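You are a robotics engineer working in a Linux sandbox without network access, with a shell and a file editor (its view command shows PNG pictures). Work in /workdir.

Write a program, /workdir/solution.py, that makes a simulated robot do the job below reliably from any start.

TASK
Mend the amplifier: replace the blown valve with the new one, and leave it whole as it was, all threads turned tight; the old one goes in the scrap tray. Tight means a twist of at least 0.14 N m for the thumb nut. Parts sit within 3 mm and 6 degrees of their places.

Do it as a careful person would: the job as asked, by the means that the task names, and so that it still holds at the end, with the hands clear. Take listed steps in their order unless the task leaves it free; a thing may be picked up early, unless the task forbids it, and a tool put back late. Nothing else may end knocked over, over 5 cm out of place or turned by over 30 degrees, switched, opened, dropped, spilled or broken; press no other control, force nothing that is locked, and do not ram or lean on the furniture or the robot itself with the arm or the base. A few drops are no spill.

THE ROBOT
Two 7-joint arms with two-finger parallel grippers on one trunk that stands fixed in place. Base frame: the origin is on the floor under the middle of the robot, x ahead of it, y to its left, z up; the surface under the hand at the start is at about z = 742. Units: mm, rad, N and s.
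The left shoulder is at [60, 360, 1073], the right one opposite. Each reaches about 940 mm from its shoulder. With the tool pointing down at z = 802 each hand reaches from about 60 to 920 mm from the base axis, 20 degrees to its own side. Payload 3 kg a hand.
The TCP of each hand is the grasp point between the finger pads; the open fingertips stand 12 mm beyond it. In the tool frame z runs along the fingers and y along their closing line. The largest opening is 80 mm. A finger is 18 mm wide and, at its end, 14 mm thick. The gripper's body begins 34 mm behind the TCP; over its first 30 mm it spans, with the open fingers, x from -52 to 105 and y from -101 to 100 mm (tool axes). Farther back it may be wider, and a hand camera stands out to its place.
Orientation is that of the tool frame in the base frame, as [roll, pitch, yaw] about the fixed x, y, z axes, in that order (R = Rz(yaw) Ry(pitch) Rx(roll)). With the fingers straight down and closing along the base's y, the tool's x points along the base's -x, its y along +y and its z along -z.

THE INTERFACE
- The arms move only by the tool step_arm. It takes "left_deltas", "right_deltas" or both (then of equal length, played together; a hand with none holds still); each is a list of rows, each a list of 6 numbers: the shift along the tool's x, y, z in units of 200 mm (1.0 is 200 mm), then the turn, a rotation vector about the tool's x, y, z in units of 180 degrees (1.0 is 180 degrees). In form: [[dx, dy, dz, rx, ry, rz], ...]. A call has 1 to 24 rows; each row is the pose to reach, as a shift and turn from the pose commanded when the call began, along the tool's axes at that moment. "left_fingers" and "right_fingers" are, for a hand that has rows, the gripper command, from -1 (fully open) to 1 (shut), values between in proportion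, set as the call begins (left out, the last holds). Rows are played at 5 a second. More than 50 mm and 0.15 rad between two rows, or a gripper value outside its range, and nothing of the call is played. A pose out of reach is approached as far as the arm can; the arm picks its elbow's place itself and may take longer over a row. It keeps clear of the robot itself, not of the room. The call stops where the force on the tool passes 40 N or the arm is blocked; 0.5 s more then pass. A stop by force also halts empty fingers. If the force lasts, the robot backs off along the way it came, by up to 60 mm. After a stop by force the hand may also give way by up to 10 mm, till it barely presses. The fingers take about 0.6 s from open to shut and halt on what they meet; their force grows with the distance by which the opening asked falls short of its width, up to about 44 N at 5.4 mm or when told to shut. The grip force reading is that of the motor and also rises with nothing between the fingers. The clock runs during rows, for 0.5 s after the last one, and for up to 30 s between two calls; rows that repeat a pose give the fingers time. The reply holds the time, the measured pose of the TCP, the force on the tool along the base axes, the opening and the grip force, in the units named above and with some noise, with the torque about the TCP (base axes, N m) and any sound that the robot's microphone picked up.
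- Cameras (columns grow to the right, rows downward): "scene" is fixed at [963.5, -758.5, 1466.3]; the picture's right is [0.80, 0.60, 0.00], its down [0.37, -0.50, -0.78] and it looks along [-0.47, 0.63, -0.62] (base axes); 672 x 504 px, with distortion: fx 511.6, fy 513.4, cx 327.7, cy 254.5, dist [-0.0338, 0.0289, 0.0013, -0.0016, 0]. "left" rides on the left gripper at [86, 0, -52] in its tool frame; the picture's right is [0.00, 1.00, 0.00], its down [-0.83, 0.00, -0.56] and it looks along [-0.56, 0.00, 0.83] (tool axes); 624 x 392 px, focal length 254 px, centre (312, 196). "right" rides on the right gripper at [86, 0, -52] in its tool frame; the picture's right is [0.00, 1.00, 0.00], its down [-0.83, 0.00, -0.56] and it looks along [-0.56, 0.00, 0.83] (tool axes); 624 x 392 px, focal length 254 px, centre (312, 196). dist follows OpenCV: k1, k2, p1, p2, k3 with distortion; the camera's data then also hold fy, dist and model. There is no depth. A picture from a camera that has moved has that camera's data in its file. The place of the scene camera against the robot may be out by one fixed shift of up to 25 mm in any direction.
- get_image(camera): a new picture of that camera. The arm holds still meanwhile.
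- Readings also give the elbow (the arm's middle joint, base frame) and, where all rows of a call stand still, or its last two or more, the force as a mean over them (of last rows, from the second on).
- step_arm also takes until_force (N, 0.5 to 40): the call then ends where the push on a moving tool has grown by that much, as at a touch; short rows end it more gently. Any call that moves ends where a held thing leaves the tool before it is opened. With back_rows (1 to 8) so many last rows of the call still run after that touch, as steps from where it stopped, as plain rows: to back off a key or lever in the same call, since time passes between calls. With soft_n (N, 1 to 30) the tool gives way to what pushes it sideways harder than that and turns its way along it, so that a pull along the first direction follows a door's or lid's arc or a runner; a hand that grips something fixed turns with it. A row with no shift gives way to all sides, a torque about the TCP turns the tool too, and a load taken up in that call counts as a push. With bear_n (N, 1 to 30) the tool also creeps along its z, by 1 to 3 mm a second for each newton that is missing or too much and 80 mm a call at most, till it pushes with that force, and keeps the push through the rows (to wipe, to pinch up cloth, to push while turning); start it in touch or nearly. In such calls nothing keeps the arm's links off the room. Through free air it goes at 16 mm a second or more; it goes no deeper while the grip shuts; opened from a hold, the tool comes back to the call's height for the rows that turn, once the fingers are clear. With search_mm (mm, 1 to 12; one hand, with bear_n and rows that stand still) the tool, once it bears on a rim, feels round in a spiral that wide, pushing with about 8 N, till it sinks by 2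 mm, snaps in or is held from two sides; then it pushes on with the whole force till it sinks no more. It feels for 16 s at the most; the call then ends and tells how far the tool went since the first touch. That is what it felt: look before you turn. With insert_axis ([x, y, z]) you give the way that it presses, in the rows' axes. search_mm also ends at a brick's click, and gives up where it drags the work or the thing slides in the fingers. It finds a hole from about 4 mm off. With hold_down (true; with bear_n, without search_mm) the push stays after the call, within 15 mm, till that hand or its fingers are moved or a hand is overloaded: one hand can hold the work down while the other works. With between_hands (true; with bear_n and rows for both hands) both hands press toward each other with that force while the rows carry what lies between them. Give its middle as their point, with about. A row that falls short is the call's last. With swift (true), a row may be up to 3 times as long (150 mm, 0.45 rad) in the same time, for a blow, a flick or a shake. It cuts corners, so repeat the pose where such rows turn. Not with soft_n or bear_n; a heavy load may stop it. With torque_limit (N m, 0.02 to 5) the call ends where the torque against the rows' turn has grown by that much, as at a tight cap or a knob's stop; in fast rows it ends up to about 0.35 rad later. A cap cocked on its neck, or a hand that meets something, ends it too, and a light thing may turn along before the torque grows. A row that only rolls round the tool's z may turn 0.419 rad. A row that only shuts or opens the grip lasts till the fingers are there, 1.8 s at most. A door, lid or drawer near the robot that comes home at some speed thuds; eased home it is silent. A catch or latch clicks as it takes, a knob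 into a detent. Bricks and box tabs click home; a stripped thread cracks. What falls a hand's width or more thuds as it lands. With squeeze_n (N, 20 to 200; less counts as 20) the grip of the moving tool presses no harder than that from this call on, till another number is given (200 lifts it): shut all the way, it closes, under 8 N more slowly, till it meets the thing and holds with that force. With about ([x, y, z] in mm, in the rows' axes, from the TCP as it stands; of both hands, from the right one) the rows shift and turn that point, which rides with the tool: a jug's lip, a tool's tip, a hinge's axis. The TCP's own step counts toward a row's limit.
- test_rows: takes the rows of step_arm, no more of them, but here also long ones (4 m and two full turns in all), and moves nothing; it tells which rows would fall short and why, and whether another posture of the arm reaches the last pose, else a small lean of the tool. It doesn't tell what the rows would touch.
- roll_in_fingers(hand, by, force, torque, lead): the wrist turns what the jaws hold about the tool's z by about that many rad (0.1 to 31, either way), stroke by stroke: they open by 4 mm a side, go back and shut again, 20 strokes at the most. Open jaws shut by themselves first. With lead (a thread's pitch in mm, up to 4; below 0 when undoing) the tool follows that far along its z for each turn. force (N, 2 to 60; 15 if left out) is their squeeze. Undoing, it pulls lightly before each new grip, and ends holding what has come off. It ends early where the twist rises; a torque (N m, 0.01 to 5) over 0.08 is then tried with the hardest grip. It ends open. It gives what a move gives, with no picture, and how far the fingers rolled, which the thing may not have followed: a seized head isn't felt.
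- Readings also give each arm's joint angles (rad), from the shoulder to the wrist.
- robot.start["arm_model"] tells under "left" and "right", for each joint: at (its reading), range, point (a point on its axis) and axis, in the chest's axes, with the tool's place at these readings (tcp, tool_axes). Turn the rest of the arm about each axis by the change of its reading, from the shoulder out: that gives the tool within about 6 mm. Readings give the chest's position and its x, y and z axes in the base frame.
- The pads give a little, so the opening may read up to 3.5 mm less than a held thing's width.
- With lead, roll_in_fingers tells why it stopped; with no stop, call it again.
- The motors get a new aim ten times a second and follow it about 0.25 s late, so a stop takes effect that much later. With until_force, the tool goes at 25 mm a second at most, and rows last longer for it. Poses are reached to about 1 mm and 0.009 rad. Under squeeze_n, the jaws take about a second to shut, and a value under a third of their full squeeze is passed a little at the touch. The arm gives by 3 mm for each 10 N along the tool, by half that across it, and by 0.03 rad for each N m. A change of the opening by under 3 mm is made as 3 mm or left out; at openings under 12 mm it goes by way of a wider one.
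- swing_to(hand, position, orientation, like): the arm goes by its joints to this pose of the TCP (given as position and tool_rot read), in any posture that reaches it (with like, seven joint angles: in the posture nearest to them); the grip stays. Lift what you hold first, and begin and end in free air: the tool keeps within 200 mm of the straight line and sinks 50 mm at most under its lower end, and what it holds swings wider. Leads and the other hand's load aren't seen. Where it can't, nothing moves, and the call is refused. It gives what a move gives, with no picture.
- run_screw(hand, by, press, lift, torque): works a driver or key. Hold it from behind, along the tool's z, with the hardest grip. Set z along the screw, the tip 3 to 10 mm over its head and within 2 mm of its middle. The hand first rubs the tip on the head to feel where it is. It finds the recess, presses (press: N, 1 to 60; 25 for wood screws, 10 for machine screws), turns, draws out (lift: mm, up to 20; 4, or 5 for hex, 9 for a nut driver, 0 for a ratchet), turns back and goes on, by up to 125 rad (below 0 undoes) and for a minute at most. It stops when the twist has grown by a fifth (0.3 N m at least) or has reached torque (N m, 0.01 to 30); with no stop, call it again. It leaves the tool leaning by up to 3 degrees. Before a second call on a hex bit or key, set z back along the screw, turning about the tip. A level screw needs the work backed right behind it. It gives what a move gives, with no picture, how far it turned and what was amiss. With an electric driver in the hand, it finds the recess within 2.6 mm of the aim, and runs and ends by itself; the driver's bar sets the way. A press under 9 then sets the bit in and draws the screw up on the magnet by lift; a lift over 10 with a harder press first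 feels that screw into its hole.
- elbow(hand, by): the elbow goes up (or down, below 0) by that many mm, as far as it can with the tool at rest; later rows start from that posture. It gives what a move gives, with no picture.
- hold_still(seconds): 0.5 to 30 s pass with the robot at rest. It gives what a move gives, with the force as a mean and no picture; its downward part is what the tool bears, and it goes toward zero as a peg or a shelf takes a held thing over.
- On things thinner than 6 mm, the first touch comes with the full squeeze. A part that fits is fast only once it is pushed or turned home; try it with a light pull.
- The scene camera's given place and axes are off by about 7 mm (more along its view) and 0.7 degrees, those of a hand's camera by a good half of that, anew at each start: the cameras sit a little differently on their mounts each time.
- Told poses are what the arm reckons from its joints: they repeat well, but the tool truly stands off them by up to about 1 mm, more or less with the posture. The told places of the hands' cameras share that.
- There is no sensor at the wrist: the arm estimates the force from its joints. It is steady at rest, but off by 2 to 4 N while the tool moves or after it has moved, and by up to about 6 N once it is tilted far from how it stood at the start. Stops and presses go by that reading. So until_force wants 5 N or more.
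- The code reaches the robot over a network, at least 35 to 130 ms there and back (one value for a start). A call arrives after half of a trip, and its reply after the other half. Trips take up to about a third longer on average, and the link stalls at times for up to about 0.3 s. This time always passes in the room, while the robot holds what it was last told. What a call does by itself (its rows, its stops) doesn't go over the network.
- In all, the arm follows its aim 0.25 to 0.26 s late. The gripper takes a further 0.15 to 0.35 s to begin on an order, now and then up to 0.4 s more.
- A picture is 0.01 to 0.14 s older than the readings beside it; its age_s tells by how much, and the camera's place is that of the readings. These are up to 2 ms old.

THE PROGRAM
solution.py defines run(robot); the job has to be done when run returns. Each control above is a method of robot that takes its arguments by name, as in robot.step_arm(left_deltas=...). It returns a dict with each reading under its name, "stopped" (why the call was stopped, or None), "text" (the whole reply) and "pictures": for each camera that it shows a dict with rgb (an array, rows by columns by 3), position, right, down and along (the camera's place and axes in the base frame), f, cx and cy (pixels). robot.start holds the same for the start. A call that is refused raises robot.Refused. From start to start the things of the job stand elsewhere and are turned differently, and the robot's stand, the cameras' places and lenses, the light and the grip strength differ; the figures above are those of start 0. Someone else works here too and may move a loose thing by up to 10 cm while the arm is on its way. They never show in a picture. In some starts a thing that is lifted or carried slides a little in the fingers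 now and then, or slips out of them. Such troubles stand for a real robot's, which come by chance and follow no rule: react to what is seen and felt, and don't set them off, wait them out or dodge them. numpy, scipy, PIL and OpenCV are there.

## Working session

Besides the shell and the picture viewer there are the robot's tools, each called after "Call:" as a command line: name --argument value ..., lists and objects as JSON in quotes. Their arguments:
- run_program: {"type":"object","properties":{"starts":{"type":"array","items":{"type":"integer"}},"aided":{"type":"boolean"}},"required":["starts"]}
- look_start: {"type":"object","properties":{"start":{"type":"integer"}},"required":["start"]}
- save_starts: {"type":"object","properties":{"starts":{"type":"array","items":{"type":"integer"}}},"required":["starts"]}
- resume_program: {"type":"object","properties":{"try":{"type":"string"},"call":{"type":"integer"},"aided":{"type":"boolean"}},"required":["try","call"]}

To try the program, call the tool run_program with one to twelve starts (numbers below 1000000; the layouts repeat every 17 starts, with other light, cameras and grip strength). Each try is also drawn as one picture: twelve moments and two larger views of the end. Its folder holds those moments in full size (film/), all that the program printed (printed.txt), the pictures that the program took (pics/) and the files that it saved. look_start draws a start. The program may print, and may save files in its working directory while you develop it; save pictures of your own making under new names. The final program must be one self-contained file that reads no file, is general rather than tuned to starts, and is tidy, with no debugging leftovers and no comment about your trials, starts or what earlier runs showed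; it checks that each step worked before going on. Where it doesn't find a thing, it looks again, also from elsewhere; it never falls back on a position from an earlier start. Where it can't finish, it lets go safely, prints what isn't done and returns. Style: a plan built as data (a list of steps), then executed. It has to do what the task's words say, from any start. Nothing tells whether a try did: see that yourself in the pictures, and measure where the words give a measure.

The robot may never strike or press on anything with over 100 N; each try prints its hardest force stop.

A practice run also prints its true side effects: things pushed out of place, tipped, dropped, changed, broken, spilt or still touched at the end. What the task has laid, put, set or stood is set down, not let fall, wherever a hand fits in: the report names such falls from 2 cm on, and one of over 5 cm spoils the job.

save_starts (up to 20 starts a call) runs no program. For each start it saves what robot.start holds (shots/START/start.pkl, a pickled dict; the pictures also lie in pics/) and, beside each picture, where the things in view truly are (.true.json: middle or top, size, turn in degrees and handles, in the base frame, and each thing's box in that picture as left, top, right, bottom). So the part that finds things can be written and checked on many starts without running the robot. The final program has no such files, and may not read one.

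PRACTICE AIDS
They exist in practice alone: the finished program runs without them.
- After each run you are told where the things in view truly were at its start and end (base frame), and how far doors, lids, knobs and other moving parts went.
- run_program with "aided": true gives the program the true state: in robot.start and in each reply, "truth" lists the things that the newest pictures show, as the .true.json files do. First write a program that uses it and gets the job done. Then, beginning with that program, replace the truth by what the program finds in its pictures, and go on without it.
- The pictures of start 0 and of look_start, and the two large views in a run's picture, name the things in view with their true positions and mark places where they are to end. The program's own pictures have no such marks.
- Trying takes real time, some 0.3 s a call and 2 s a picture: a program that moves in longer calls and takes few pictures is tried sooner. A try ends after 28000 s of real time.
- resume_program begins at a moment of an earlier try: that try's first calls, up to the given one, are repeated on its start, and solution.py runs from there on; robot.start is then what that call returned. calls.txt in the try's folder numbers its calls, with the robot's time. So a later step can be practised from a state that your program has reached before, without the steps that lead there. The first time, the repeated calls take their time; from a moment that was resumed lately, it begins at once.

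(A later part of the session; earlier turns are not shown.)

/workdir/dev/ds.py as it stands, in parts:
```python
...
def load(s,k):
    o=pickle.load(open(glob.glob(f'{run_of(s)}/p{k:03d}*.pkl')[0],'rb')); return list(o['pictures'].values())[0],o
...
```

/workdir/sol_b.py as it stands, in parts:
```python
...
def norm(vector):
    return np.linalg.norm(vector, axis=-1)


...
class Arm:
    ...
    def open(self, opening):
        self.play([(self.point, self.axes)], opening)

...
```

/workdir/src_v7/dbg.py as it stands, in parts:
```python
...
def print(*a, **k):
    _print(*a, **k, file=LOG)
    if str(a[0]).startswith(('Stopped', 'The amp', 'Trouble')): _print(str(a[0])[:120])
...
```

```bash
cd /workdir && cat src/c_arm.py && cat src/d_grips.py
```

```text
# ---------------------------------------------------------------------------------------------------- the arms

CLEAR = 1000.0  # at this height of the TCP, whatever it carries passes over the amplifier
NUT_CLEAR = 925.0  # and at this one, a thumb nut
LEAFLETS = 700.0  # beyond this x, tall things stand beside the amplifier
MEETING = np.array([500.0, 0.0, 1030.0])  # where a part's middle is when it changes hands

# Points on the outside of the gripper's body, of its camera and of the flange, in the tool frame.
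RING = np.array([heading(k * math.pi / 6) for k in range(12)])
HAND = np.r_[[[x, y, z] for x, z in ((-27, -35), (0, -35), (27, -35), (-33, -95), (33, -95))
              for y in np.linspace(-102, 102, 13)],
             [[x, y, z] for x, z in ((-53, -44), (-53, -90), (75, -44), (106, -60)) for y in (-22, 0, 22)],
             RING * [55, 95, 0] - 125 * Z, RING * 55 - 200 * Z]


class Arm:
    """One arm with its gripper and camera. point and axes are the pose that it was last told to take."""

    def __init__(self, robot, name):
        start, model = robot.start, robot.start["arm_model"][name]
        self.robot, self.name, self.side = robot, name, 1 if name == "left" else -1
        self.reply = start
        self.point, self.axes = self.measured()
        self.shoulder = np.array(start["chest position"]) + np.array(model["point"][1]) @ np.array(start["chest axes"])
        self.home = np.array([380.0, 470.0 * self.side, 1100.0])
        self.roll_range = model["range"][6]
        self.held = self.grip = None  # the part that it carries, and how
        self.gain = 1.0
        self.fix = fit_pads(self.in_tool_frame(start["pictures"][name]))

    def reading(self, name):
        return self.reply[f"{self.name}_{name}"]

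    def measured(self):
        axes = Rotation.from_euler("xyz", self.reading("tool_rot")).as_matrix()
        return np.array(self.reading("position"), float), axes

    def yaw(self):
        return bearing(self.axes[:, 1]) - math.pi / 2

    def points_down(self):
        return self.axes[2, 2] < -0.4

    def elbow_aside(self):
        """How far the elbow has wandered from above the arm's line. With a load it is left as it is."""
        return 0.0 if self.held else abs(self.reading("joint angles")[2])

    def heard(self, sound):
        return any("heard" in line and sound in line for line in self.reply["text"].splitlines())

    def in_tool_frame(self, picture):
        point, axes = self.measured()
        turned = {key: np.asarray(picture[key]) @ axes for key in ("right", "down", "along")}
        return dict(picture, position=(picture["position"] - point) @ axes, **turned)

    def look(self):
        self.rest()
        return View(self.robot.get_image(camera=self.name)["pictures"][self.name], self.fix, self.gain)

    def rest(self, seconds=0.6):
        self.reply = self.robot.hold_still(seconds=seconds)
        self.check_hold()

    # -- what the arm can reach

    def azimuth(self, point):
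        return bearing(point - self.shoulder)

    def reaches(self, point, axes, margin=4.0):
        """Whether the wrist, 207 mm behind the TCP and 88 mm aside, comes within the arm's length of the shoulder."""
        way = self.shoulder - point + 207 * axes[:, 2]
        along = way @ axes[:, 2]
        return math.hypot(along, norm(way - along * axes[:, 2]) - 88) <= 719.4 - margin

    def outline(self, point, axes):
        """Points on the outside of the hand and under the wrist, at this pose."""
        way = self.shoulder - point
        wrist = point - 207 * axes[:, 2] + 88 * unit(way - axes[:, 2] * (way @ axes[:, 2]))
        return np.r_[point + HAND @ axes.T, wrist + RING * 45 - 45 * Z]

    def covers(self, points):
        """Whether each point lies in the part of the bench where the arm works with ease."""
        return (norm((points - self.shoulder) * FLAT) < 770) & (points[..., 1] * self.side > -200)

    def drawn_in(self, point, axes, margin=4.0):
        while not self.reaches(point, axes, margin):
            point = point - heading(self.azimuth(point))
        return point

    def roll_room(self, point, yaw):
        """How far the last joint is from its nearer stop with the fingers down at this yaw."""
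        low, high = self.roll_range
        return (high - low) / 2 - abs(wrap(self.side * (yaw - self.azimuth(point)) - (low + high) / 2))

    def can_take(self, point, axes):
        """Ask the robot whether the arm gets to this pose from where it is."""
        poses = self.line(point, axes, 40.0)
        rows = self.rows(poses[::-math.ceil(len(poses) / 12)][::-1])
        return "every row is in reach" in self.robot.test_rows(**{f"{self.name}_deltas": rows})["text"]

    # -- moves

    def rows(self, poses):
        return [np.r_[(point - self.point) @ self.axes / 200, turn_of(self.axes.T @ axes) / math.pi].tolist()
                for point, axes in poses]

    def play(self, poses, opening=None, **options):
        """Go through the poses. Gives True if a push or a twist that was asked for ended the move."""
        if opening is not None:
            options[f"{self.name}_fingers"] = 1 - opening / 40
        for first in range(0, len(poses), 24):
            batch = poses[first:first + 24]
            self.reply = self.robot.step_arm(**{f"{self.name}_deltas": self.rows(batch)}, **options)
            stopped = self.reply["stopped"]
            if stopped and "row's line" in stopped:
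                point, axes = batch[min(int(re.search(r"row (\d+)", stopped).group(1)), len(batch)) - 1]
                way = point - self.point
                share = np.clip((self.measured()[0] - self.point) @ way / max(way @ way, 1e-9), 0, 1)
                self.point, self.axes = self.point + way * share, self.axes @ turn(turn_of(self.axes.T @ axes) * share)
            else:
                self.point, self.axes = self.measured() if stopped else batch[-1]
            self.check_hold(stopped or "")
            if stopped and options.keys() & {"until_force", "torque_limit"}:
                return True
            if stopped:
                raise Trouble(f"the {self.name} hand was {stopped}")
        return False

    def check_hold(self, stopped=""):
        if self.held and (self.reading("grip_width") < self.grip.width - 6 or "left the tool" in stopped):
            part = self.leave(LOST)
            raise Trouble(f"the {part.kind.name} slipped out of the {self.name} hand")

    def line(self, point, axes, pace):
        """The poses on a straight way, pace mm apart, rolling the way that the last joint allows."""
        normal = np.cross(self.axes[:, 2], axes[:, 2])
        tilt = unit(normal) * math.atan2(norm(normal), self.axes[:, 2] @ axes[:, 2])
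        roll = turn_of((turn(tilt) @ self.axes).T @ axes)[2]
        if abs(roll) > 0.5:
            swing = self.azimuth(point) - self.azimuth(self.point)
            joint = self.reading("joint angles")[6] - self.side * (roll + swing)
            roll += self.side * math.tau * round((joint - np.mean(self.roll_range)) / math.tau)
        only_rolls = norm(point - self.point) < 1 and norm(tilt) < 1e-3
        count = math.ceil(max(1e-6, norm(point - self.point) / pace,
                              math.hypot(norm(tilt), roll) / (0.33 if only_rolls else 0.13)))
        return [(self.point + (point - self.point) * t, turn(tilt * t) @ self.axes @ turn(Z * roll * t))
                for t in np.arange(1, count + 1) / count]

    def move(self, point, axes=None, pace=40.0, **options):
        return self.play(self.line(point, self.axes if axes is None else axes, pace), **options)

    def shift(self, way, pace=10.0, **options):
        return self.move(self.point + way, pace=pace, **options)

    def feel(self, way, forces=(8.0, 10.0)):
        """Shift slowly. Gives whether something pushes back with each of the forces: a single reading may err."""
        goal = self.point + way
        return all(self.move(goal, pace=max(2.0, norm(goal - self.point) / 24), until_force=force) for force in forces)

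    def lower(self, z):
        """Go straight down till something bears the tool, at most a little past z. Gives how far above z it ends."""
        for force in (6.0, 8.0):
            self.feel(Z * (z - 7 - self.point[2]), [force])
            above = self.measured()[0][2] - z
            if above < 3:
                break
        return above

    def rise(self, z, pace=12.0):
        """Go straight up as far as the arm's length allows, and inwards from there."""
        if z > self.point[2] + 0.5:
            heights = np.linspace(self.point[2], z, math.ceil((z - self.point[2]) / pace) + 2)[1:]
            self.play([(self.drawn_in(level(self.point, height), self.axes, 1.0), self.axes) for height in heights])

    def settle(self, point, axes=None, pace=25.0):
        """Go to point, in free air, and take out what the arm misses it by, as it does after it has given way."""
        self.move(point, axes, pace)
        for _ in range(3):
            self.rest()
            reached = self.measured()[0]
            if norm(point - reached) > 12:
                return
            self.point = reached
            if norm((point - reached) * FLAT) < 0.35:
                return
            self.move(point, pace=10.0)

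    def travel(self, point, axes, high=CLEAR):
        """Rise to high, cross the bench and come down. A small turn on the spot is made at once."""
        pace = 30.0 if self.held else 45.0
        if norm((point - self.point) * FLAT) > 15 or norm(turn_of(self.axes.T @ axes)) > 0.3:
            self.rise(high, pace)
            start, end = self.point, self.drawn_in(level(point, max(high, point[2])), axes)
            if abs(start[1] - end[1]) > 150:
                for stop in (start, end):
                    if stop[0] > LEAFLETS + 30:
                        self.move(stop - X * (stop[0] - LEAFLETS), pace=pace)
            self.move(end, axes, pace)
        if norm(point - self.point) + norm(self.axes - axes).max() > 1e-3:
            self.move(point, axes, pace)

    def swing_home(self):
        """Go home by the joints, into the posture that has the elbow upright."""
        self.reply = self.robot.swing_to(hand=self.name, position=self.home.tolist(), orientation=[math.pi, 0, math.pi],
                                         like=[0, -0.7, 0, 2.6, 0, 1.2, -0.3])
        self.point, self.axes = self.measured() if self.reply["stopped"] else (self.home, down(0.0))

    def withdraw(self):
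        """Go to the arm's own side, high up and out of the other arm's way."""
        if self.points_down() and self.elbow_aside() > 1.0:  # a straight way could fold the arm out sideways
            self.rise(self.home[2], 25.0)
            with contextlib.suppress(self.robot.Refused):
                self.swing_home()
        if self.points_down():
            self.travel(self.home, down(0.0))
        else:
            self.move(self.home, down(0.0))
        if self.elbow_aside() > 0.4:
            self.swing_home()

    # -- the gripper

    def open(self, opening):
        self.play([(self.point, self.axes)], opening)

    def shut(self, width, force):
        """Shut the fingers. Gives whether they hold something of about this width."""
        self.play([(self.point, self.axes)], 0, squeeze_n=force)
        return width - 3.5 < self.reading("grip_width") < span(width) + 1.5

    def hold(self, part, grip):
        """From now on each move checks that the part is still in the fingers."""
        self.held, self.grip, part.state = part, grip, HELD

    def take(self, part, grip):
        if not self.shut(grip.width, GENTLE if part.kind is NUT else FIRM):
            raise Trouble(f"the {self.name} hand missed the {part.kind.name}")
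        self.hold(part, grip)

    def leave(self, state):
        """Note that the part is no longer carried, and where it is. Gives the part."""
        part, self.held = self.held, None
        part.state, part.place = state, self.grip.place(*self.measured())
        return part

    def release(self, state, spare=10):
        self.leave(state)
        self.open(span(self.grip.width) + spare)

    def back_off(self):
        """Get clear after a trouble, the way that the fingers went in."""
        if not self.held:
            self.open(min(max(self.reading("grip_width") + 14, 40), 80))
        if self.points_down():
            self.rise(min(self.point[2] + 100, CLEAR))
        elif not self.held and norm(self.point - MEETING) < 75:
            self.shift(-70 * self.axes[:, 2], 20.0)
# ---------------------------------------------------------------------------------------------------- grips

GENTLE, FIRM, HARDEST = 25, 30, 200
LEANS = np.radians([-42, 30])  # how far the hand can lean either way with its fingertips on the bench
PITCH, THREAD, TIGHT = 1.0, 6.0, 0.15
SPARE = 16  # how much wider than a part the fingers open
CRAMPED = [(8, 0), (SPARE, 3), (8, 3), (8, 6), (8, 9)]  # in a corner: that width, and how far the fingers stop short
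DRAG = 35.0  # how far a thumb nut is drawn out of a corner that has no room for a grip
STROKES = np.radians([(0, 75), (8, 60), (12, 50), (16, 45), (20, 40), (24, 35)])  # lean, half of the stroke


class Grip(namedtuple("Grip", "middle axis width")):
    """How a part lies in the fingers: its middle and the way to its top, in the tool frame."""

    def crosswise(self):
        return abs(self.axis[2]) < 0.7

    def end(self):
        """1 if the fingers are nearer to the part's top, -1 if to its foot."""
        return -np.sign(self.middle @ self.axis)

    def passable(self):
        """Whether the other end of a valve or of the cage stands out straight, for the other hand to take."""
        return abs(self.axis[2]) > 0.99 or (abs(self.axis[0]) > 0.99 and self.middle[0] < -15)

    def lean(self):
        """The lean of the hand at which the part is upright."""
        return math.atan2(-self.axis[0], -self.axis[2])

    def place(self, point, axes):
        axis = axes @ self.axis
        if abs(axis[2]) < 0.7:
            return Place(point + axes @ self.middle, bearing(axis), LYING)
        return Place(point + axes @ self.middle, bearing(axes[:, 1]))


def rod_width(kind, along):
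    return CAGE_WIDTH if kind is CAGE else 2 * (BASE_RADIUS if along < 0 else GLASS_RADIUS)


def end_grip(kind, end=1, crosswise=False):
    """The usual grip on the top (1) or the foot (-1) of a valve or of the cage."""
    if crosswise:
        return Grip(2 * Z - 19 * X, end * X, rod_width(kind, end))
    return Grip((37 if kind is CAGE else 27) * Z, -end * Z, rod_width(kind, end))


def nut_grip(lean):
    """The grip that has the grooves of the pads on the nut's axis, and the fingertips just above its foot."""
    axis = Z @ down(0.0, lean)
    return Grip(7 * Z - 2 * axis, axis, NUT_WIDTH)


def span(width):
    """The most that a part may measure between the fingers: a nut that is taken by its faces may lie askew."""
    return max(width, NUT_WIDTH)


def nut_holds(place, lean):
    """Ways to take a nut, as (point, axes, width, cost). A nut that has fallen over is righted by leaning the hand."""
    leans = [lean, *LEANS, *np.radians([-60, -30, -15, 0, 15, 45, 60])]
    for more, lean, roll in itertools.product(np.radians(range(0, 360, 15)), leans, (0, -0.17, 0.17)):
        axes = down(place.yaw + more, lean) @ turn(X * roll)
        axis, point = place.axis() @ axes, place.point - 7 * axes[:, 2]
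        if abs(axis[1]) > 0.2:
            yield point, axes, NUT_HEIGHT, 16 + 10 * abs(axis[1] * axis[0]) + 60 * abs(roll)
        else:
            upright = Grip(None, axis, NUT_WIDTH).lean()
            left_over = abs(upright - np.clip(upright, *LEANS))
            yield point + 2 * place.axis(), axes, NUT_WIDTH, 10 * left_over + 150 * abs(roll)


def nut_presses(place, way):
    """Ways to set the shut fingers on a nut so that they keep to one side of it, as (point, axes, cost)."""
    for more, lean, edge in itertools.product(range(0, 360, 90), (-40, -20, -10, 0, 10, 20), (-4, 0, 4, 7)):
        axes = down(bearing(way) + math.radians(more), math.radians(lean))
        tips = fingertips(0) @ axes.T
        point = place.point - tips.mean(0) * FLAT + way * (edge + np.ptp(tips @ way) / 2)
        over = tips[place.apart(point + tips) < NUT_WIDTH / 2]
        if axes[:, 2] @ way > -0.01:  # fingertips that slope against the way slide off
            yield point + Z * (half_sizes(NUT, place.tilt)[2] - over[:, 2].min()), axes, edge / 2 + abs(lean) / 10


def rod_holds(kind, place):
    """Ways to take a valve or the cage, as (point, axes, width, cost): from the top if it stands, else crosswise."""
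    axis = place.axis()
    if place.tilt == UPRIGHT:
        grip = end_grip(kind)
        for more, cost in ((-90, 0), (90, 20)) if kind is CAGE else ((more, 0) for more in range(0, 360, 15)):
            yield place.point + Z * grip.middle[2], down(place.yaw + math.radians(more)), grip.width, cost
        return
    options = ([-30], [1], [0]) if kind is CAGE else ([-28, -24, -19, -12, 8, 19, 24, 29], [1, -1], [0, -0.45, 0.45])
    for along, facing, lean, roll in itertools.product(*options, np.radians(range(-24, 25, 6))):
        ahead = -np.sign(along) * facing * axis
        axes = turn(axis * roll) @ down(bearing(ahead), math.asin(ahead[2]) + lean)
        yield (place.point + axis * along - 2 * axes[:, 2], axes, rod_width(kind, along),
               abs(abs(along) - 19) / 10 + 5 * abs(lean) + 6 * abs(roll))


def fingertips(opening):
    """Points on the ends of the open fingers, in the tool frame."""
    return np.array([[x, side * (opening / 2 + y), z] for x in (-9, 0, 9) for y, z in ((1, 12), (7, 12), (14, 12))
                     for side in (1, -1)])


def rest_pose(kind, grip, spot):
    """The pose, at the yaw of spot, in which the part or the fingertips touch the surface at spot."""
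    lying = kind is not NUT and grip.crosswise()
    axes = down(spot.yaw, np.clip(wrap(2 * grip.lean() - math.pi) / 2 if lying else grip.lean(), *LEANS))
    point = spot.point + Z * half_sizes(kind, LYING if lying else UPRIGHT)[2] - axes @ grip.middle
    return level(point, max(point[2], spot.point[2] - (fingertips(0) @ axes[2]).min())), axes


class Thread:
    """The strokes that turn the nut on one post. The hand leans where the post is too far away to stand over it."""

    def __init__(self, arm, top):
        self.arm, self.top, self.yaw = arm, top, arm.azimuth(top)
        for self.lean, self.half in STROKES:
            if all(arm.reaches(*self.pose(side * self.half, NUT_TOP + 20 - top[2])) for side in (1, -1)):
                return
        raise Trouble("a thumb nut is out of reach")

    def pose(self, angle, above=0.0):
        axes = down(self.yaw + angle, self.lean)
        return self.top + Z * (above - NUT_HEIGHT / 2) - axes @ nut_grip(self.lean).middle, axes

    def sweep(self, way, rise=0.0, **options):
        """Swing the hand to an end of the stroke; way is 1 for anticlockwise. Gives whether a twist stopped it."""
        start = wrap(self.arm.yaw() - self.yaw)
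        swing = way * self.half - start
        shares = np.linspace(0, 1, math.ceil(abs(swing) / (0.14 if self.lean or options else 0.33)) + 1)
        stopped = self.arm.play([self.pose(start + swing * t, rise * t) for t in shares], **options)
        self.top = self.top + Z * rise
        return stopped

    def shut(self, force):
        if not self.arm.shut(NUT_WIDTH, force):
            raise Trouble("the fingers missed the thumb nut")
        self.centre()

    def centre(self):
        """Follow the nut where it pulls the hand aside, so that the strokes do not shove the amplifier."""
        pulled, across = self.arm.measured()[0] - self.arm.point, self.arm.axes[:, 1]
        self.top = self.top + 0.4 * across * (pulled @ across)

    def stroke(self, way):
        """One stroke with the nut in the fingers, following the pitch. Gives its angle."""
        top = np.clip(self.top[2] + way * PITCH * self.half / math.pi, NUT_TOP, NUT_TOP + 2 * THREAD)
        self.sweep(way, top - self.top[2])
        self.centre()
        return 2 * self.half

    def go_back(self, way):
        """Let go of the nut and get ready for the next stroke."""
        self.arm.open(34)
        self.sweep(-way)

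    def is_free(self):
        """Pull lightly: a nut that is off its thread comes along."""
        arm, aim, before = self.arm, self.arm.point, self.arm.measured()[0][2]
        arm.play([(level(aim, before + 3.5), arm.axes)] * 2)
        free = arm.measured()[0][2] - before > 0.8
        if not free:
            arm.move(aim)
        return free
```

```bash
cd /workdir && ls runs/057_start3421/pics | grep png | sort -n | sed -n 28,70p | tr '\n' ' '; cat dev/mont.py; ls runs/057_start3421/film
```

```text
390_right.png 402_right.png 407_right.png 412_right.png 417_right.png 423_right.png 428_right.png 448_right.png 451_right.png 454_right.png 459_left.png 465_left.png 470_left.png 475_left.png 480_left.png 485_left.png 491_left.png 496_left.png 501_left.png 506_left.png 511_left.png 516_left.png 522_left.png 527_left.png 532_left.png 537_right.png 541_left.png 545_left.png 551_left.png 556_left.png 561_right.png 567_left.png 572_left.png 576_left.png 580_left.png 584_right.png 587_right.png 591_left.png 594_left.png 597_left.png 601_left.png 606_left.png 612_left.png import sys,glob
from PIL import Image
def mont(files,out,cols=2,scale=1.0,crop=None):
    ims=[Image.open(f).convert('RGB') for f in files]
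    if crop: ims=[i.crop(crop) for i in ims]
    ims=[i.resize((int(i.width*scale),int(i.height*scale)),Image.BICUBIC) for i in ims]
    w=max(i.width for i in ims);h=max(i.height for i in ims)
    W=Image.new('RGB',(w*cols,h*((len(ims)+cols-1)//cols)))
    for k,i in enumerate(ims): W.paste(i,(w*(k%cols),h*(k//cols)))
    W.save(out)
if __name__=='__main__':
    out,cols,scale=sys.argv[1],int(sys.argv[2]),float(sys.argv[3])
    rest=sys.argv[4:]; crop=None
    if ',' in rest[0]: crop=tuple(int(x) for x in rest[0].split(',')); rest=rest[1:]
    mont(rest,out,cols,scale,crop)
00_0s.png
01_50s.png
02_96s.png
03_212s.png
04_329s.png
05_509s.png
06_699s.png
07_863s.png
08_1065s.png
09_1457s.png
10_1790s.png
11_2178s.png
```

```bash
cd /workdir && P=runs/057_start3421/pics && python3 dev/mont.py v/a.png 3 0.75 $P/417_right.png $P/423_right.png $P/428_right.png $P/448_right.png $P/451_right.png $P/454_right.png $P/459_left.png $P/465_left.png $P/470_left.png && for k in 428_right 448_right 451_right 454_right; do python3 -c "
import json;j=json.load(open('$P/$k.json'));print('$k',[round(x) for x in j['position']],[round(x,2) for x in j['along']])"; done
```

```text
428_right [435, -282, 932] [-0.03, 0.56, -0.83]
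448_right [216, -290, 1131] [0.52, 0.23, -0.83]
451_right [264, -28, 1132] [0.4, -0.4, -0.83]
454_right [444, -430, 1132] [-0.03, 0.56, -0.83]
```

View /workdir/v/a.png

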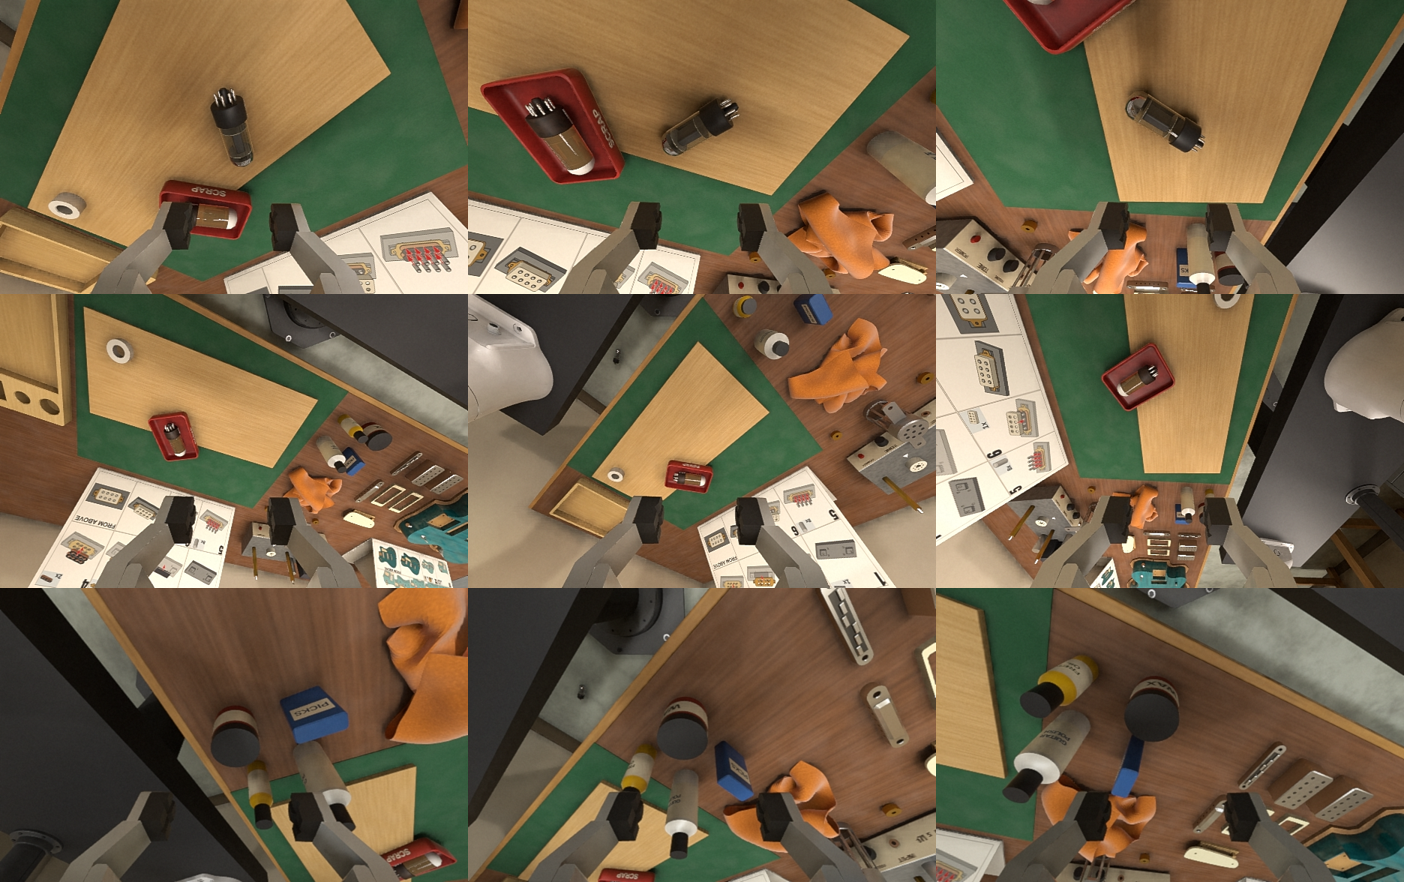

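```bash
cd /workdir
for r in 057_start3413 057_start3432 056_start3409 056_start3410 056_start3400; do echo $r; cat runs/$r/printed.txt; for f in $(ls runs/$r/pics | grep png | sort -n | tail -16); do python3 -c "
import json;j=json.load(open('runs/$r/pics/${f%.png}.json'));print('${f%.png}',[round(x) for x in j['position']],end='; ')"; done; echo; done
```

```text
057_start3413
Trouble while I tried to start the far thumb nut: the right hand missed the thumb nut.
The amplifier is mended.
621_right [392, -154, 932]; 626_right [504, -204, 932]; 660_right [676, -59, 1052]; 740_right [676, -59, 1052]; 744_right [496, -26, 932]; 749_right [480, -147, 931]; 754_right [588, -236, 981]; 772_right [674, -58, 1052]; 775_right [674, -58, 1052]; 778_right [364, -204, 1132]; 781_right [400, 59, 1133]; 784_right [598, -332, 1132]; 788_right [556, -12, 932]; 793_right [511, -140, 982]; 799_right [641, -214, 983]; 836_right [676, -58, 1051]; 
057_start3432
Trouble while I tried to start the far thumb nut: the left hand missed the thumb nut.
The amplifier is mended.
529_left [404, 316, 933]; 534_left [461, 209, 932]; 569_left [644, 194, 1053]; 649_left [644, 193, 1052]; 654_left [642, 104, 932]; 659_left [531, 56, 933]; 664_left [535, -64, 932]; 688_left [642, 193, 1053]; 691_left [642, 193, 1053]; 694_left [420, 126, 1133]; 697_left [665, 230, 1133]; 700_left [430, -141, 1133]; 704_left [679, 74, 983]; 709_left [565, 4, 932]; 714_left [565, -111, 932]; 750_left [643, 192, 1052]; 
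056_start3409
Trouble while I tried to start the near thumb nut: the right hand missed the thumb nut.
The amplifier is mended.
602_right [502, -338, 932]; 608_right [572, -430, 932]; 631_right [709, -120, 1052]; 634_right [709, -120, 1052]; 639_right [370, -345, 1132]; 642_right [509, -119, 1132]; 645_right [530, -557, 1132]; 649_right [513, -284, 932]; 654_right [450, -372, 932]; 659_right [509, -463, 932]; 695_right [709, -118, 1052]; 775_right [709, -119, 1052]; 779_right [518, 20, 932]; 784_right [510, -102, 932]; 789_right [621, -154, 932]; 826_right [709, -119, 1052]; 
056_start3410
Trouble while I tried to start the far thumb nut: the left hand missed the thumb nut.
The amplifier is mended.
524_left [442, 312, 932]; 529_left [498, 203, 932]; 566_left [687, 198, 1052]; 648_left [689, 196, 1053]; 653_left [653, 150, 932]; 659_left [547, 96, 933]; 664_left [560, -24, 933]; 684_left [687, 197, 1052]; 687_left [687, 197, 1052]; 690_left [432, 156, 1132]; 694_left [668, 278, 1131]; 697_left [460, -108, 1132]; 701_left [581, 125, 932]; 706_left [469, 80, 932]; 711_left [470, -40, 933]; 742_left [688, 196, 1052]; 
056_start3400
Trouble while I tried to start the near thumb nut: the thumb nut slipped out of the left hand.
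Trouble while I tried to start the far thumb nut: the left hand missed the thumb nut.
The amplifier is mended.
600_left [537, 137, 932]; 605_left [555, 23, 933]; 638_left [722, 80, 1052]; 723_left [724, 79, 1053]; 727_left [682, 124, 933]; 732_left [573, 69, 933]; 737_left [585, -52, 933]; 757_left [722, 80, 1052]; 760_left [722, 80, 1052]; 763_left [459, 132, 1132]; 766_left [697, 251, 1132]; 769_left [484, -133, 1132]; 773_left [660, 33, 932]; 778_left [552, -6, 932]; 784_left [548, -121, 933]; 817_left [722, 79, 1053]; 
```

```bash
cd /workdir && A=runs/057_start3413/pics; B=runs/057_start3432/pics; C=runs/056_start3409/pics; python3 dev/mont.py v/a.png 2 0.9 $A/749_right.png $A/793_right.png $B/659_left.png $B/709_left.png $C/602_right.png $C/654_right.png
```

```text
(no output)
```

View /workdir/v/a.png

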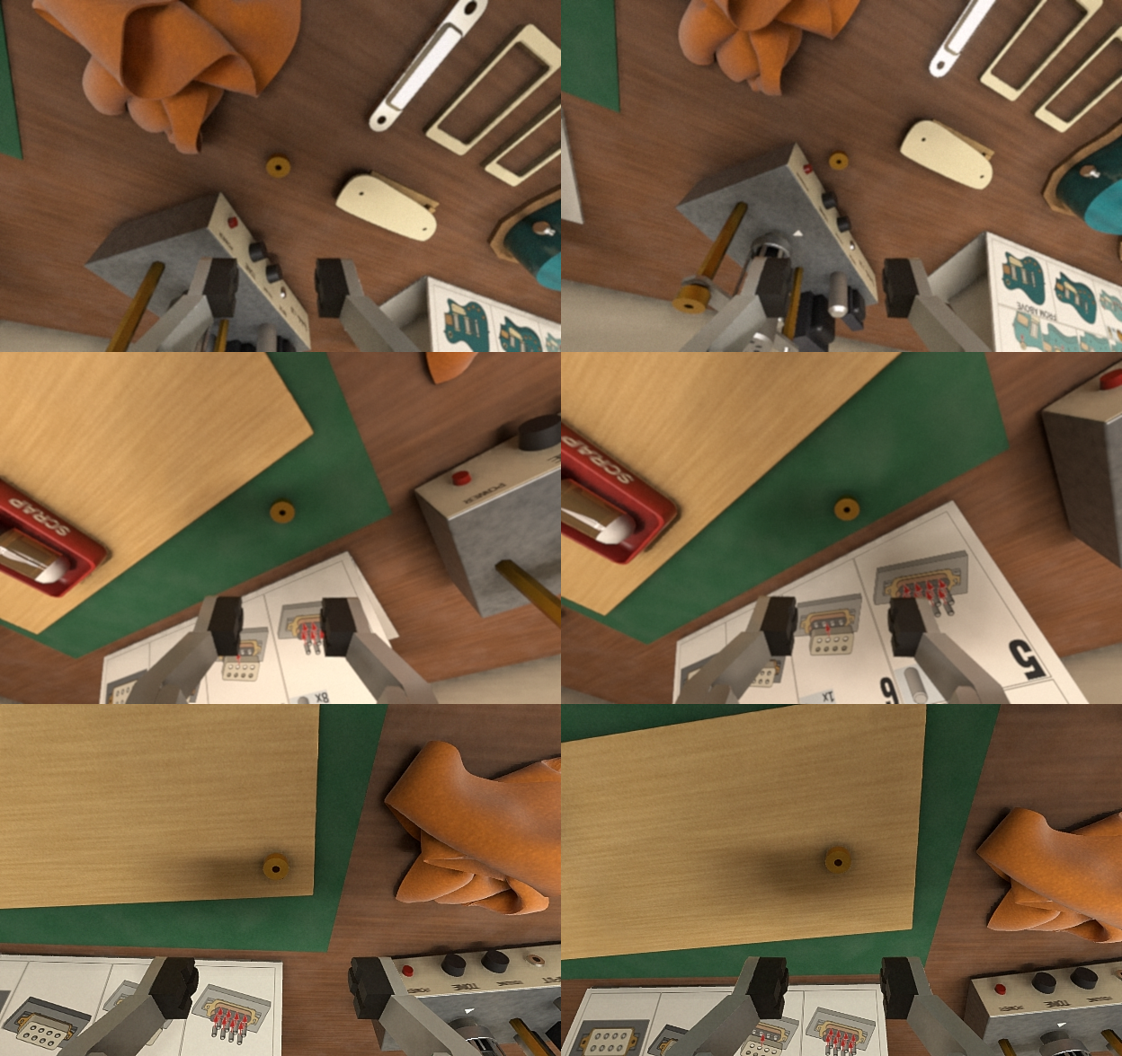

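```bash
cd /workdir && python3 - <<'E'
from PIL import Image, ImageDraw
S=[3412,3413,3414,3415,3416,3429,3430,3431,3432,3433,3425]
import glob
W=Image.new('RGB',(4*470,3*400))
for k,s in enumerate(S):
    f=sorted(glob.glob(f'runs/057_start{s}/film/*.png'))[-1]
    im=Image.open(f).convert('RGB'); 
    w,h=im.size
    im=im.crop((int(w*.12),int(h*.1),int(w*.92),h)).resize((470,400),Image.LANCZOS)
    ImageDraw.Draw(im).text((4,4),str(s),fill=(255,255,0))
    W.paste(im,(470*(k%4),400*(k//4)))
W.save('v/a.png')
E
python3 - <<'E'
import numpy as np
# start: amp x,y,yaw | socket x,y ; end: amp x,y,yaw | cage x,y,z,yaw | valve x,y,z,yaw  (from the run's report)
D={3412:((716,-3,-87),(725,-55),(715,-4,-87),(725,-56,856,-87),(725,-55,842,-87)),
3413:((770,-71,-130),(742,-115),(769,-72,-131),(740,-115,856,-131),(741,-116,842,-132)),
3414:((747,-20,-94),(750,-73),(747,-21,-95),(750,-74,856,-94),(750,-73,842,-98)),
3415:((722,250,-87),(732,199),(722,250,-87),(733,199,856,-87),(732,198,843,-89)),
3416:((815,308,-44),(858,277),(815,307,-44),(857,276,856,-44),(857,276,842,-45)),
3429:((716,-3,-87),(725,-55),(715,-4,-88),(723,-56,856,-88),(724,-55,842,-89)),
3430:((770,-71,-130),(742,-115),(769,-71,-131),(741,-115,856,-131),(741,-116,843,-132)),
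3431:((747,-21,-94),(750,-73),(748,-21,-94),(751,-74,856,-94),(751,-73,842,-95)),
3432:((722,250,-87),(732,199),(720,249,-87),(729,198,856,-87),(730,198,842,-88)),
3433:((815,308,-44),(858,277),(815,307,-44),(856,276,856,-44),(857,276,842,-44)),
3425:((779,173,-63),(809,130),(779,173,-63),(809,129,856,-63),(809,130,842,-65))}
for s,(a,k,b,c,v) in D.items():
    t=np.radians(b[2]-a[2]); R=np.array([[np.cos(t),-np.sin(t)],[np.sin(t),np.cos(t)]])
    p=np.array(b[:2])+R@(np.array(k)-a[:2])
    print(s,'cage %.1f mm %d deg'%(np.linalg.norm(np.r_[c[:2]-p,c[2]-856]),c[3]-b[2]),'| valve %.1f mm %d deg'%(np.linalg.norm(np.r_[v[:2]-p,v[2]-842]),v[3]-b[2]))
E
cmp solution.py sol_b.py && cmp solution.py runs/057_start3425/solution.py && echo unchanged
```

```text
3412 cage 1.0 mm 0 deg | valve 1.4 mm 0 deg
3413 cage 0.6 mm 0 deg | valve 0.9 mm -1 deg
3414 cage 0.9 mm 1 deg | valve 1.4 mm -3 deg
3415 cage 1.0 mm 0 deg | valve 1.4 mm -2 deg
3416 cage 1.0 mm 0 deg | valve 1.0 mm -1 deg
3429 cage 0.2 mm 0 deg | valve 1.5 mm -1 deg
3430 cage 0.9 mm 0 deg | valve 2.0 mm -1 deg
3431 cage 1.0 mm 0 deg | valve 0.0 mm -1 deg
3432 cage 1.0 mm 0 deg | valve 0.0 mm -1 deg
3433 cage 2.0 mm 0 deg | valve 1.0 mm 0 deg
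3425 cage 1.0 mm 0 deg | valve 0.0 mm -2 deg
unchanged
```

View /workdir/v/a.png

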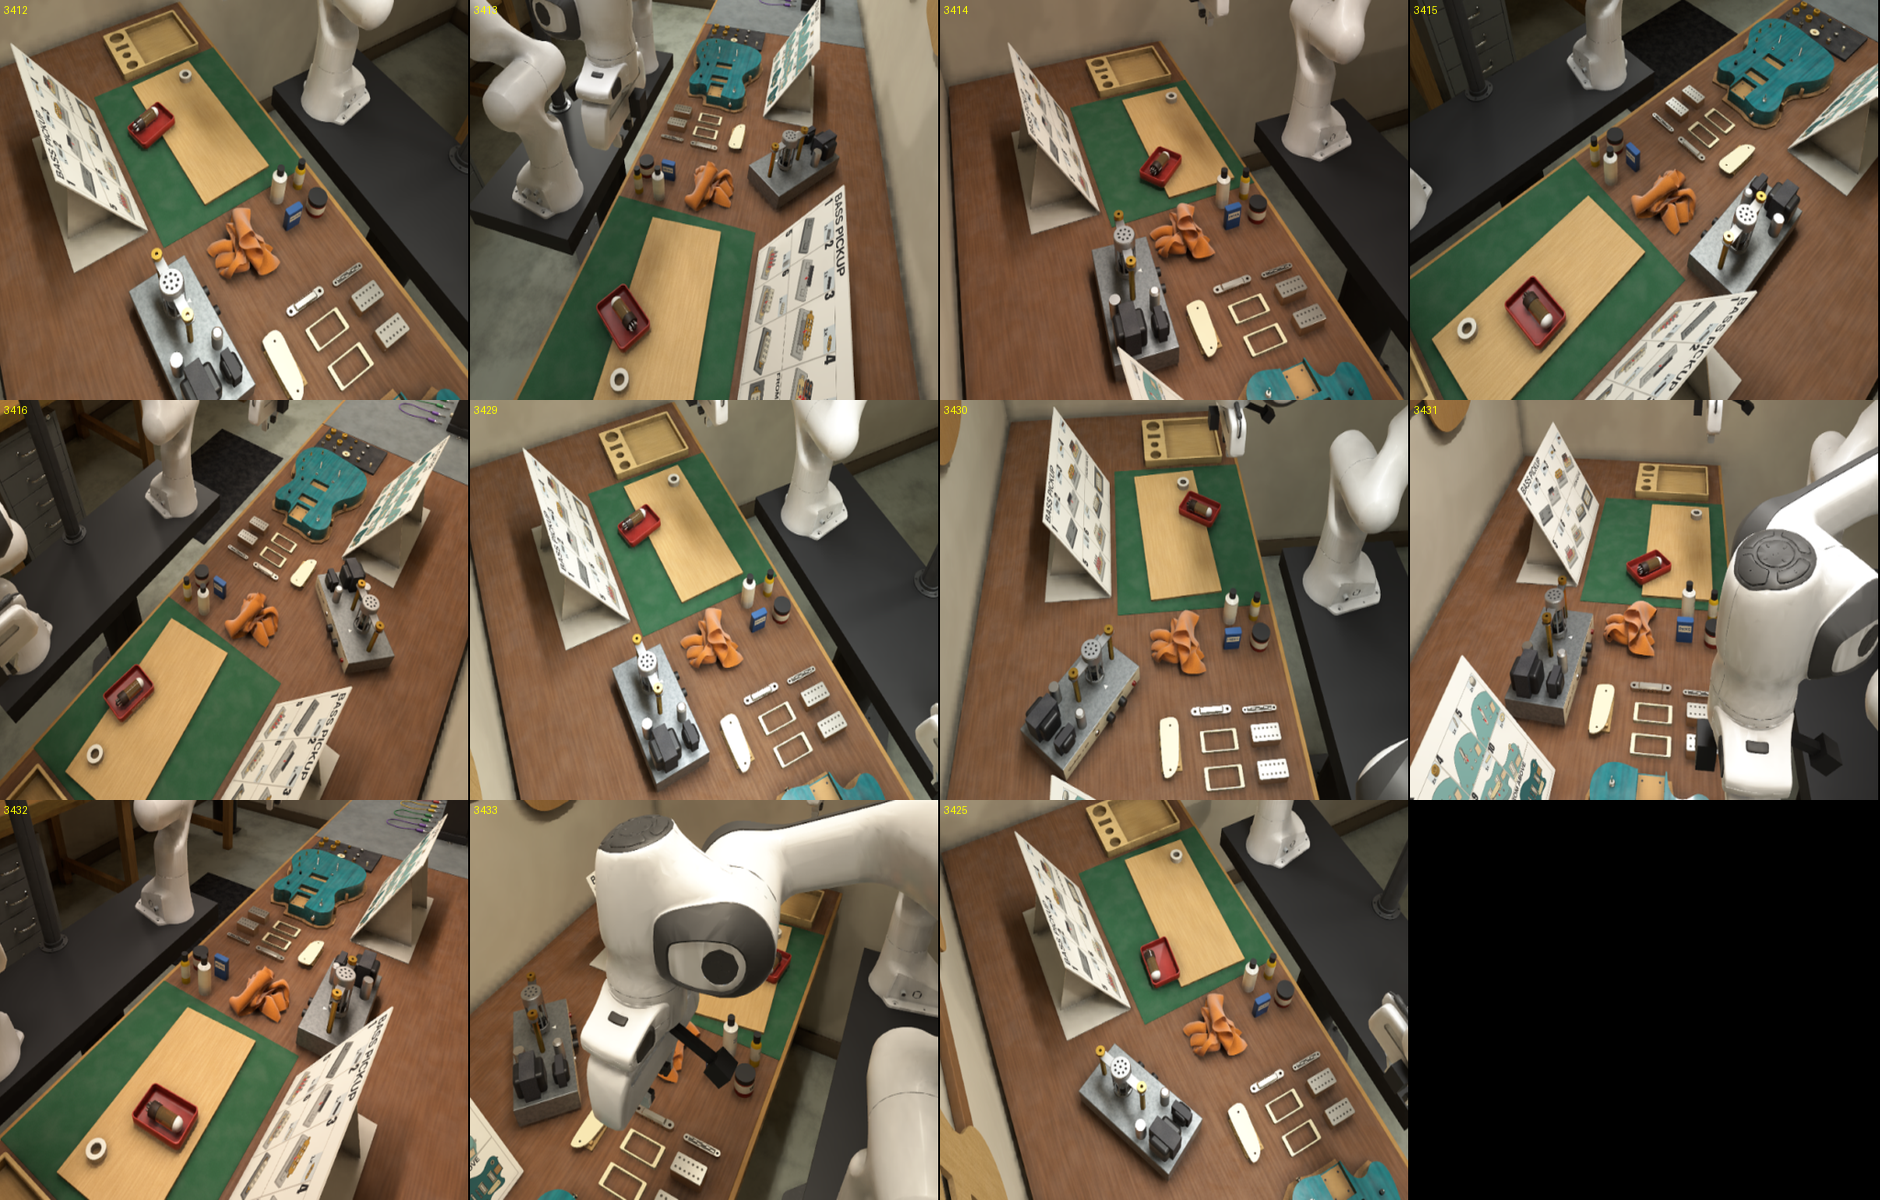

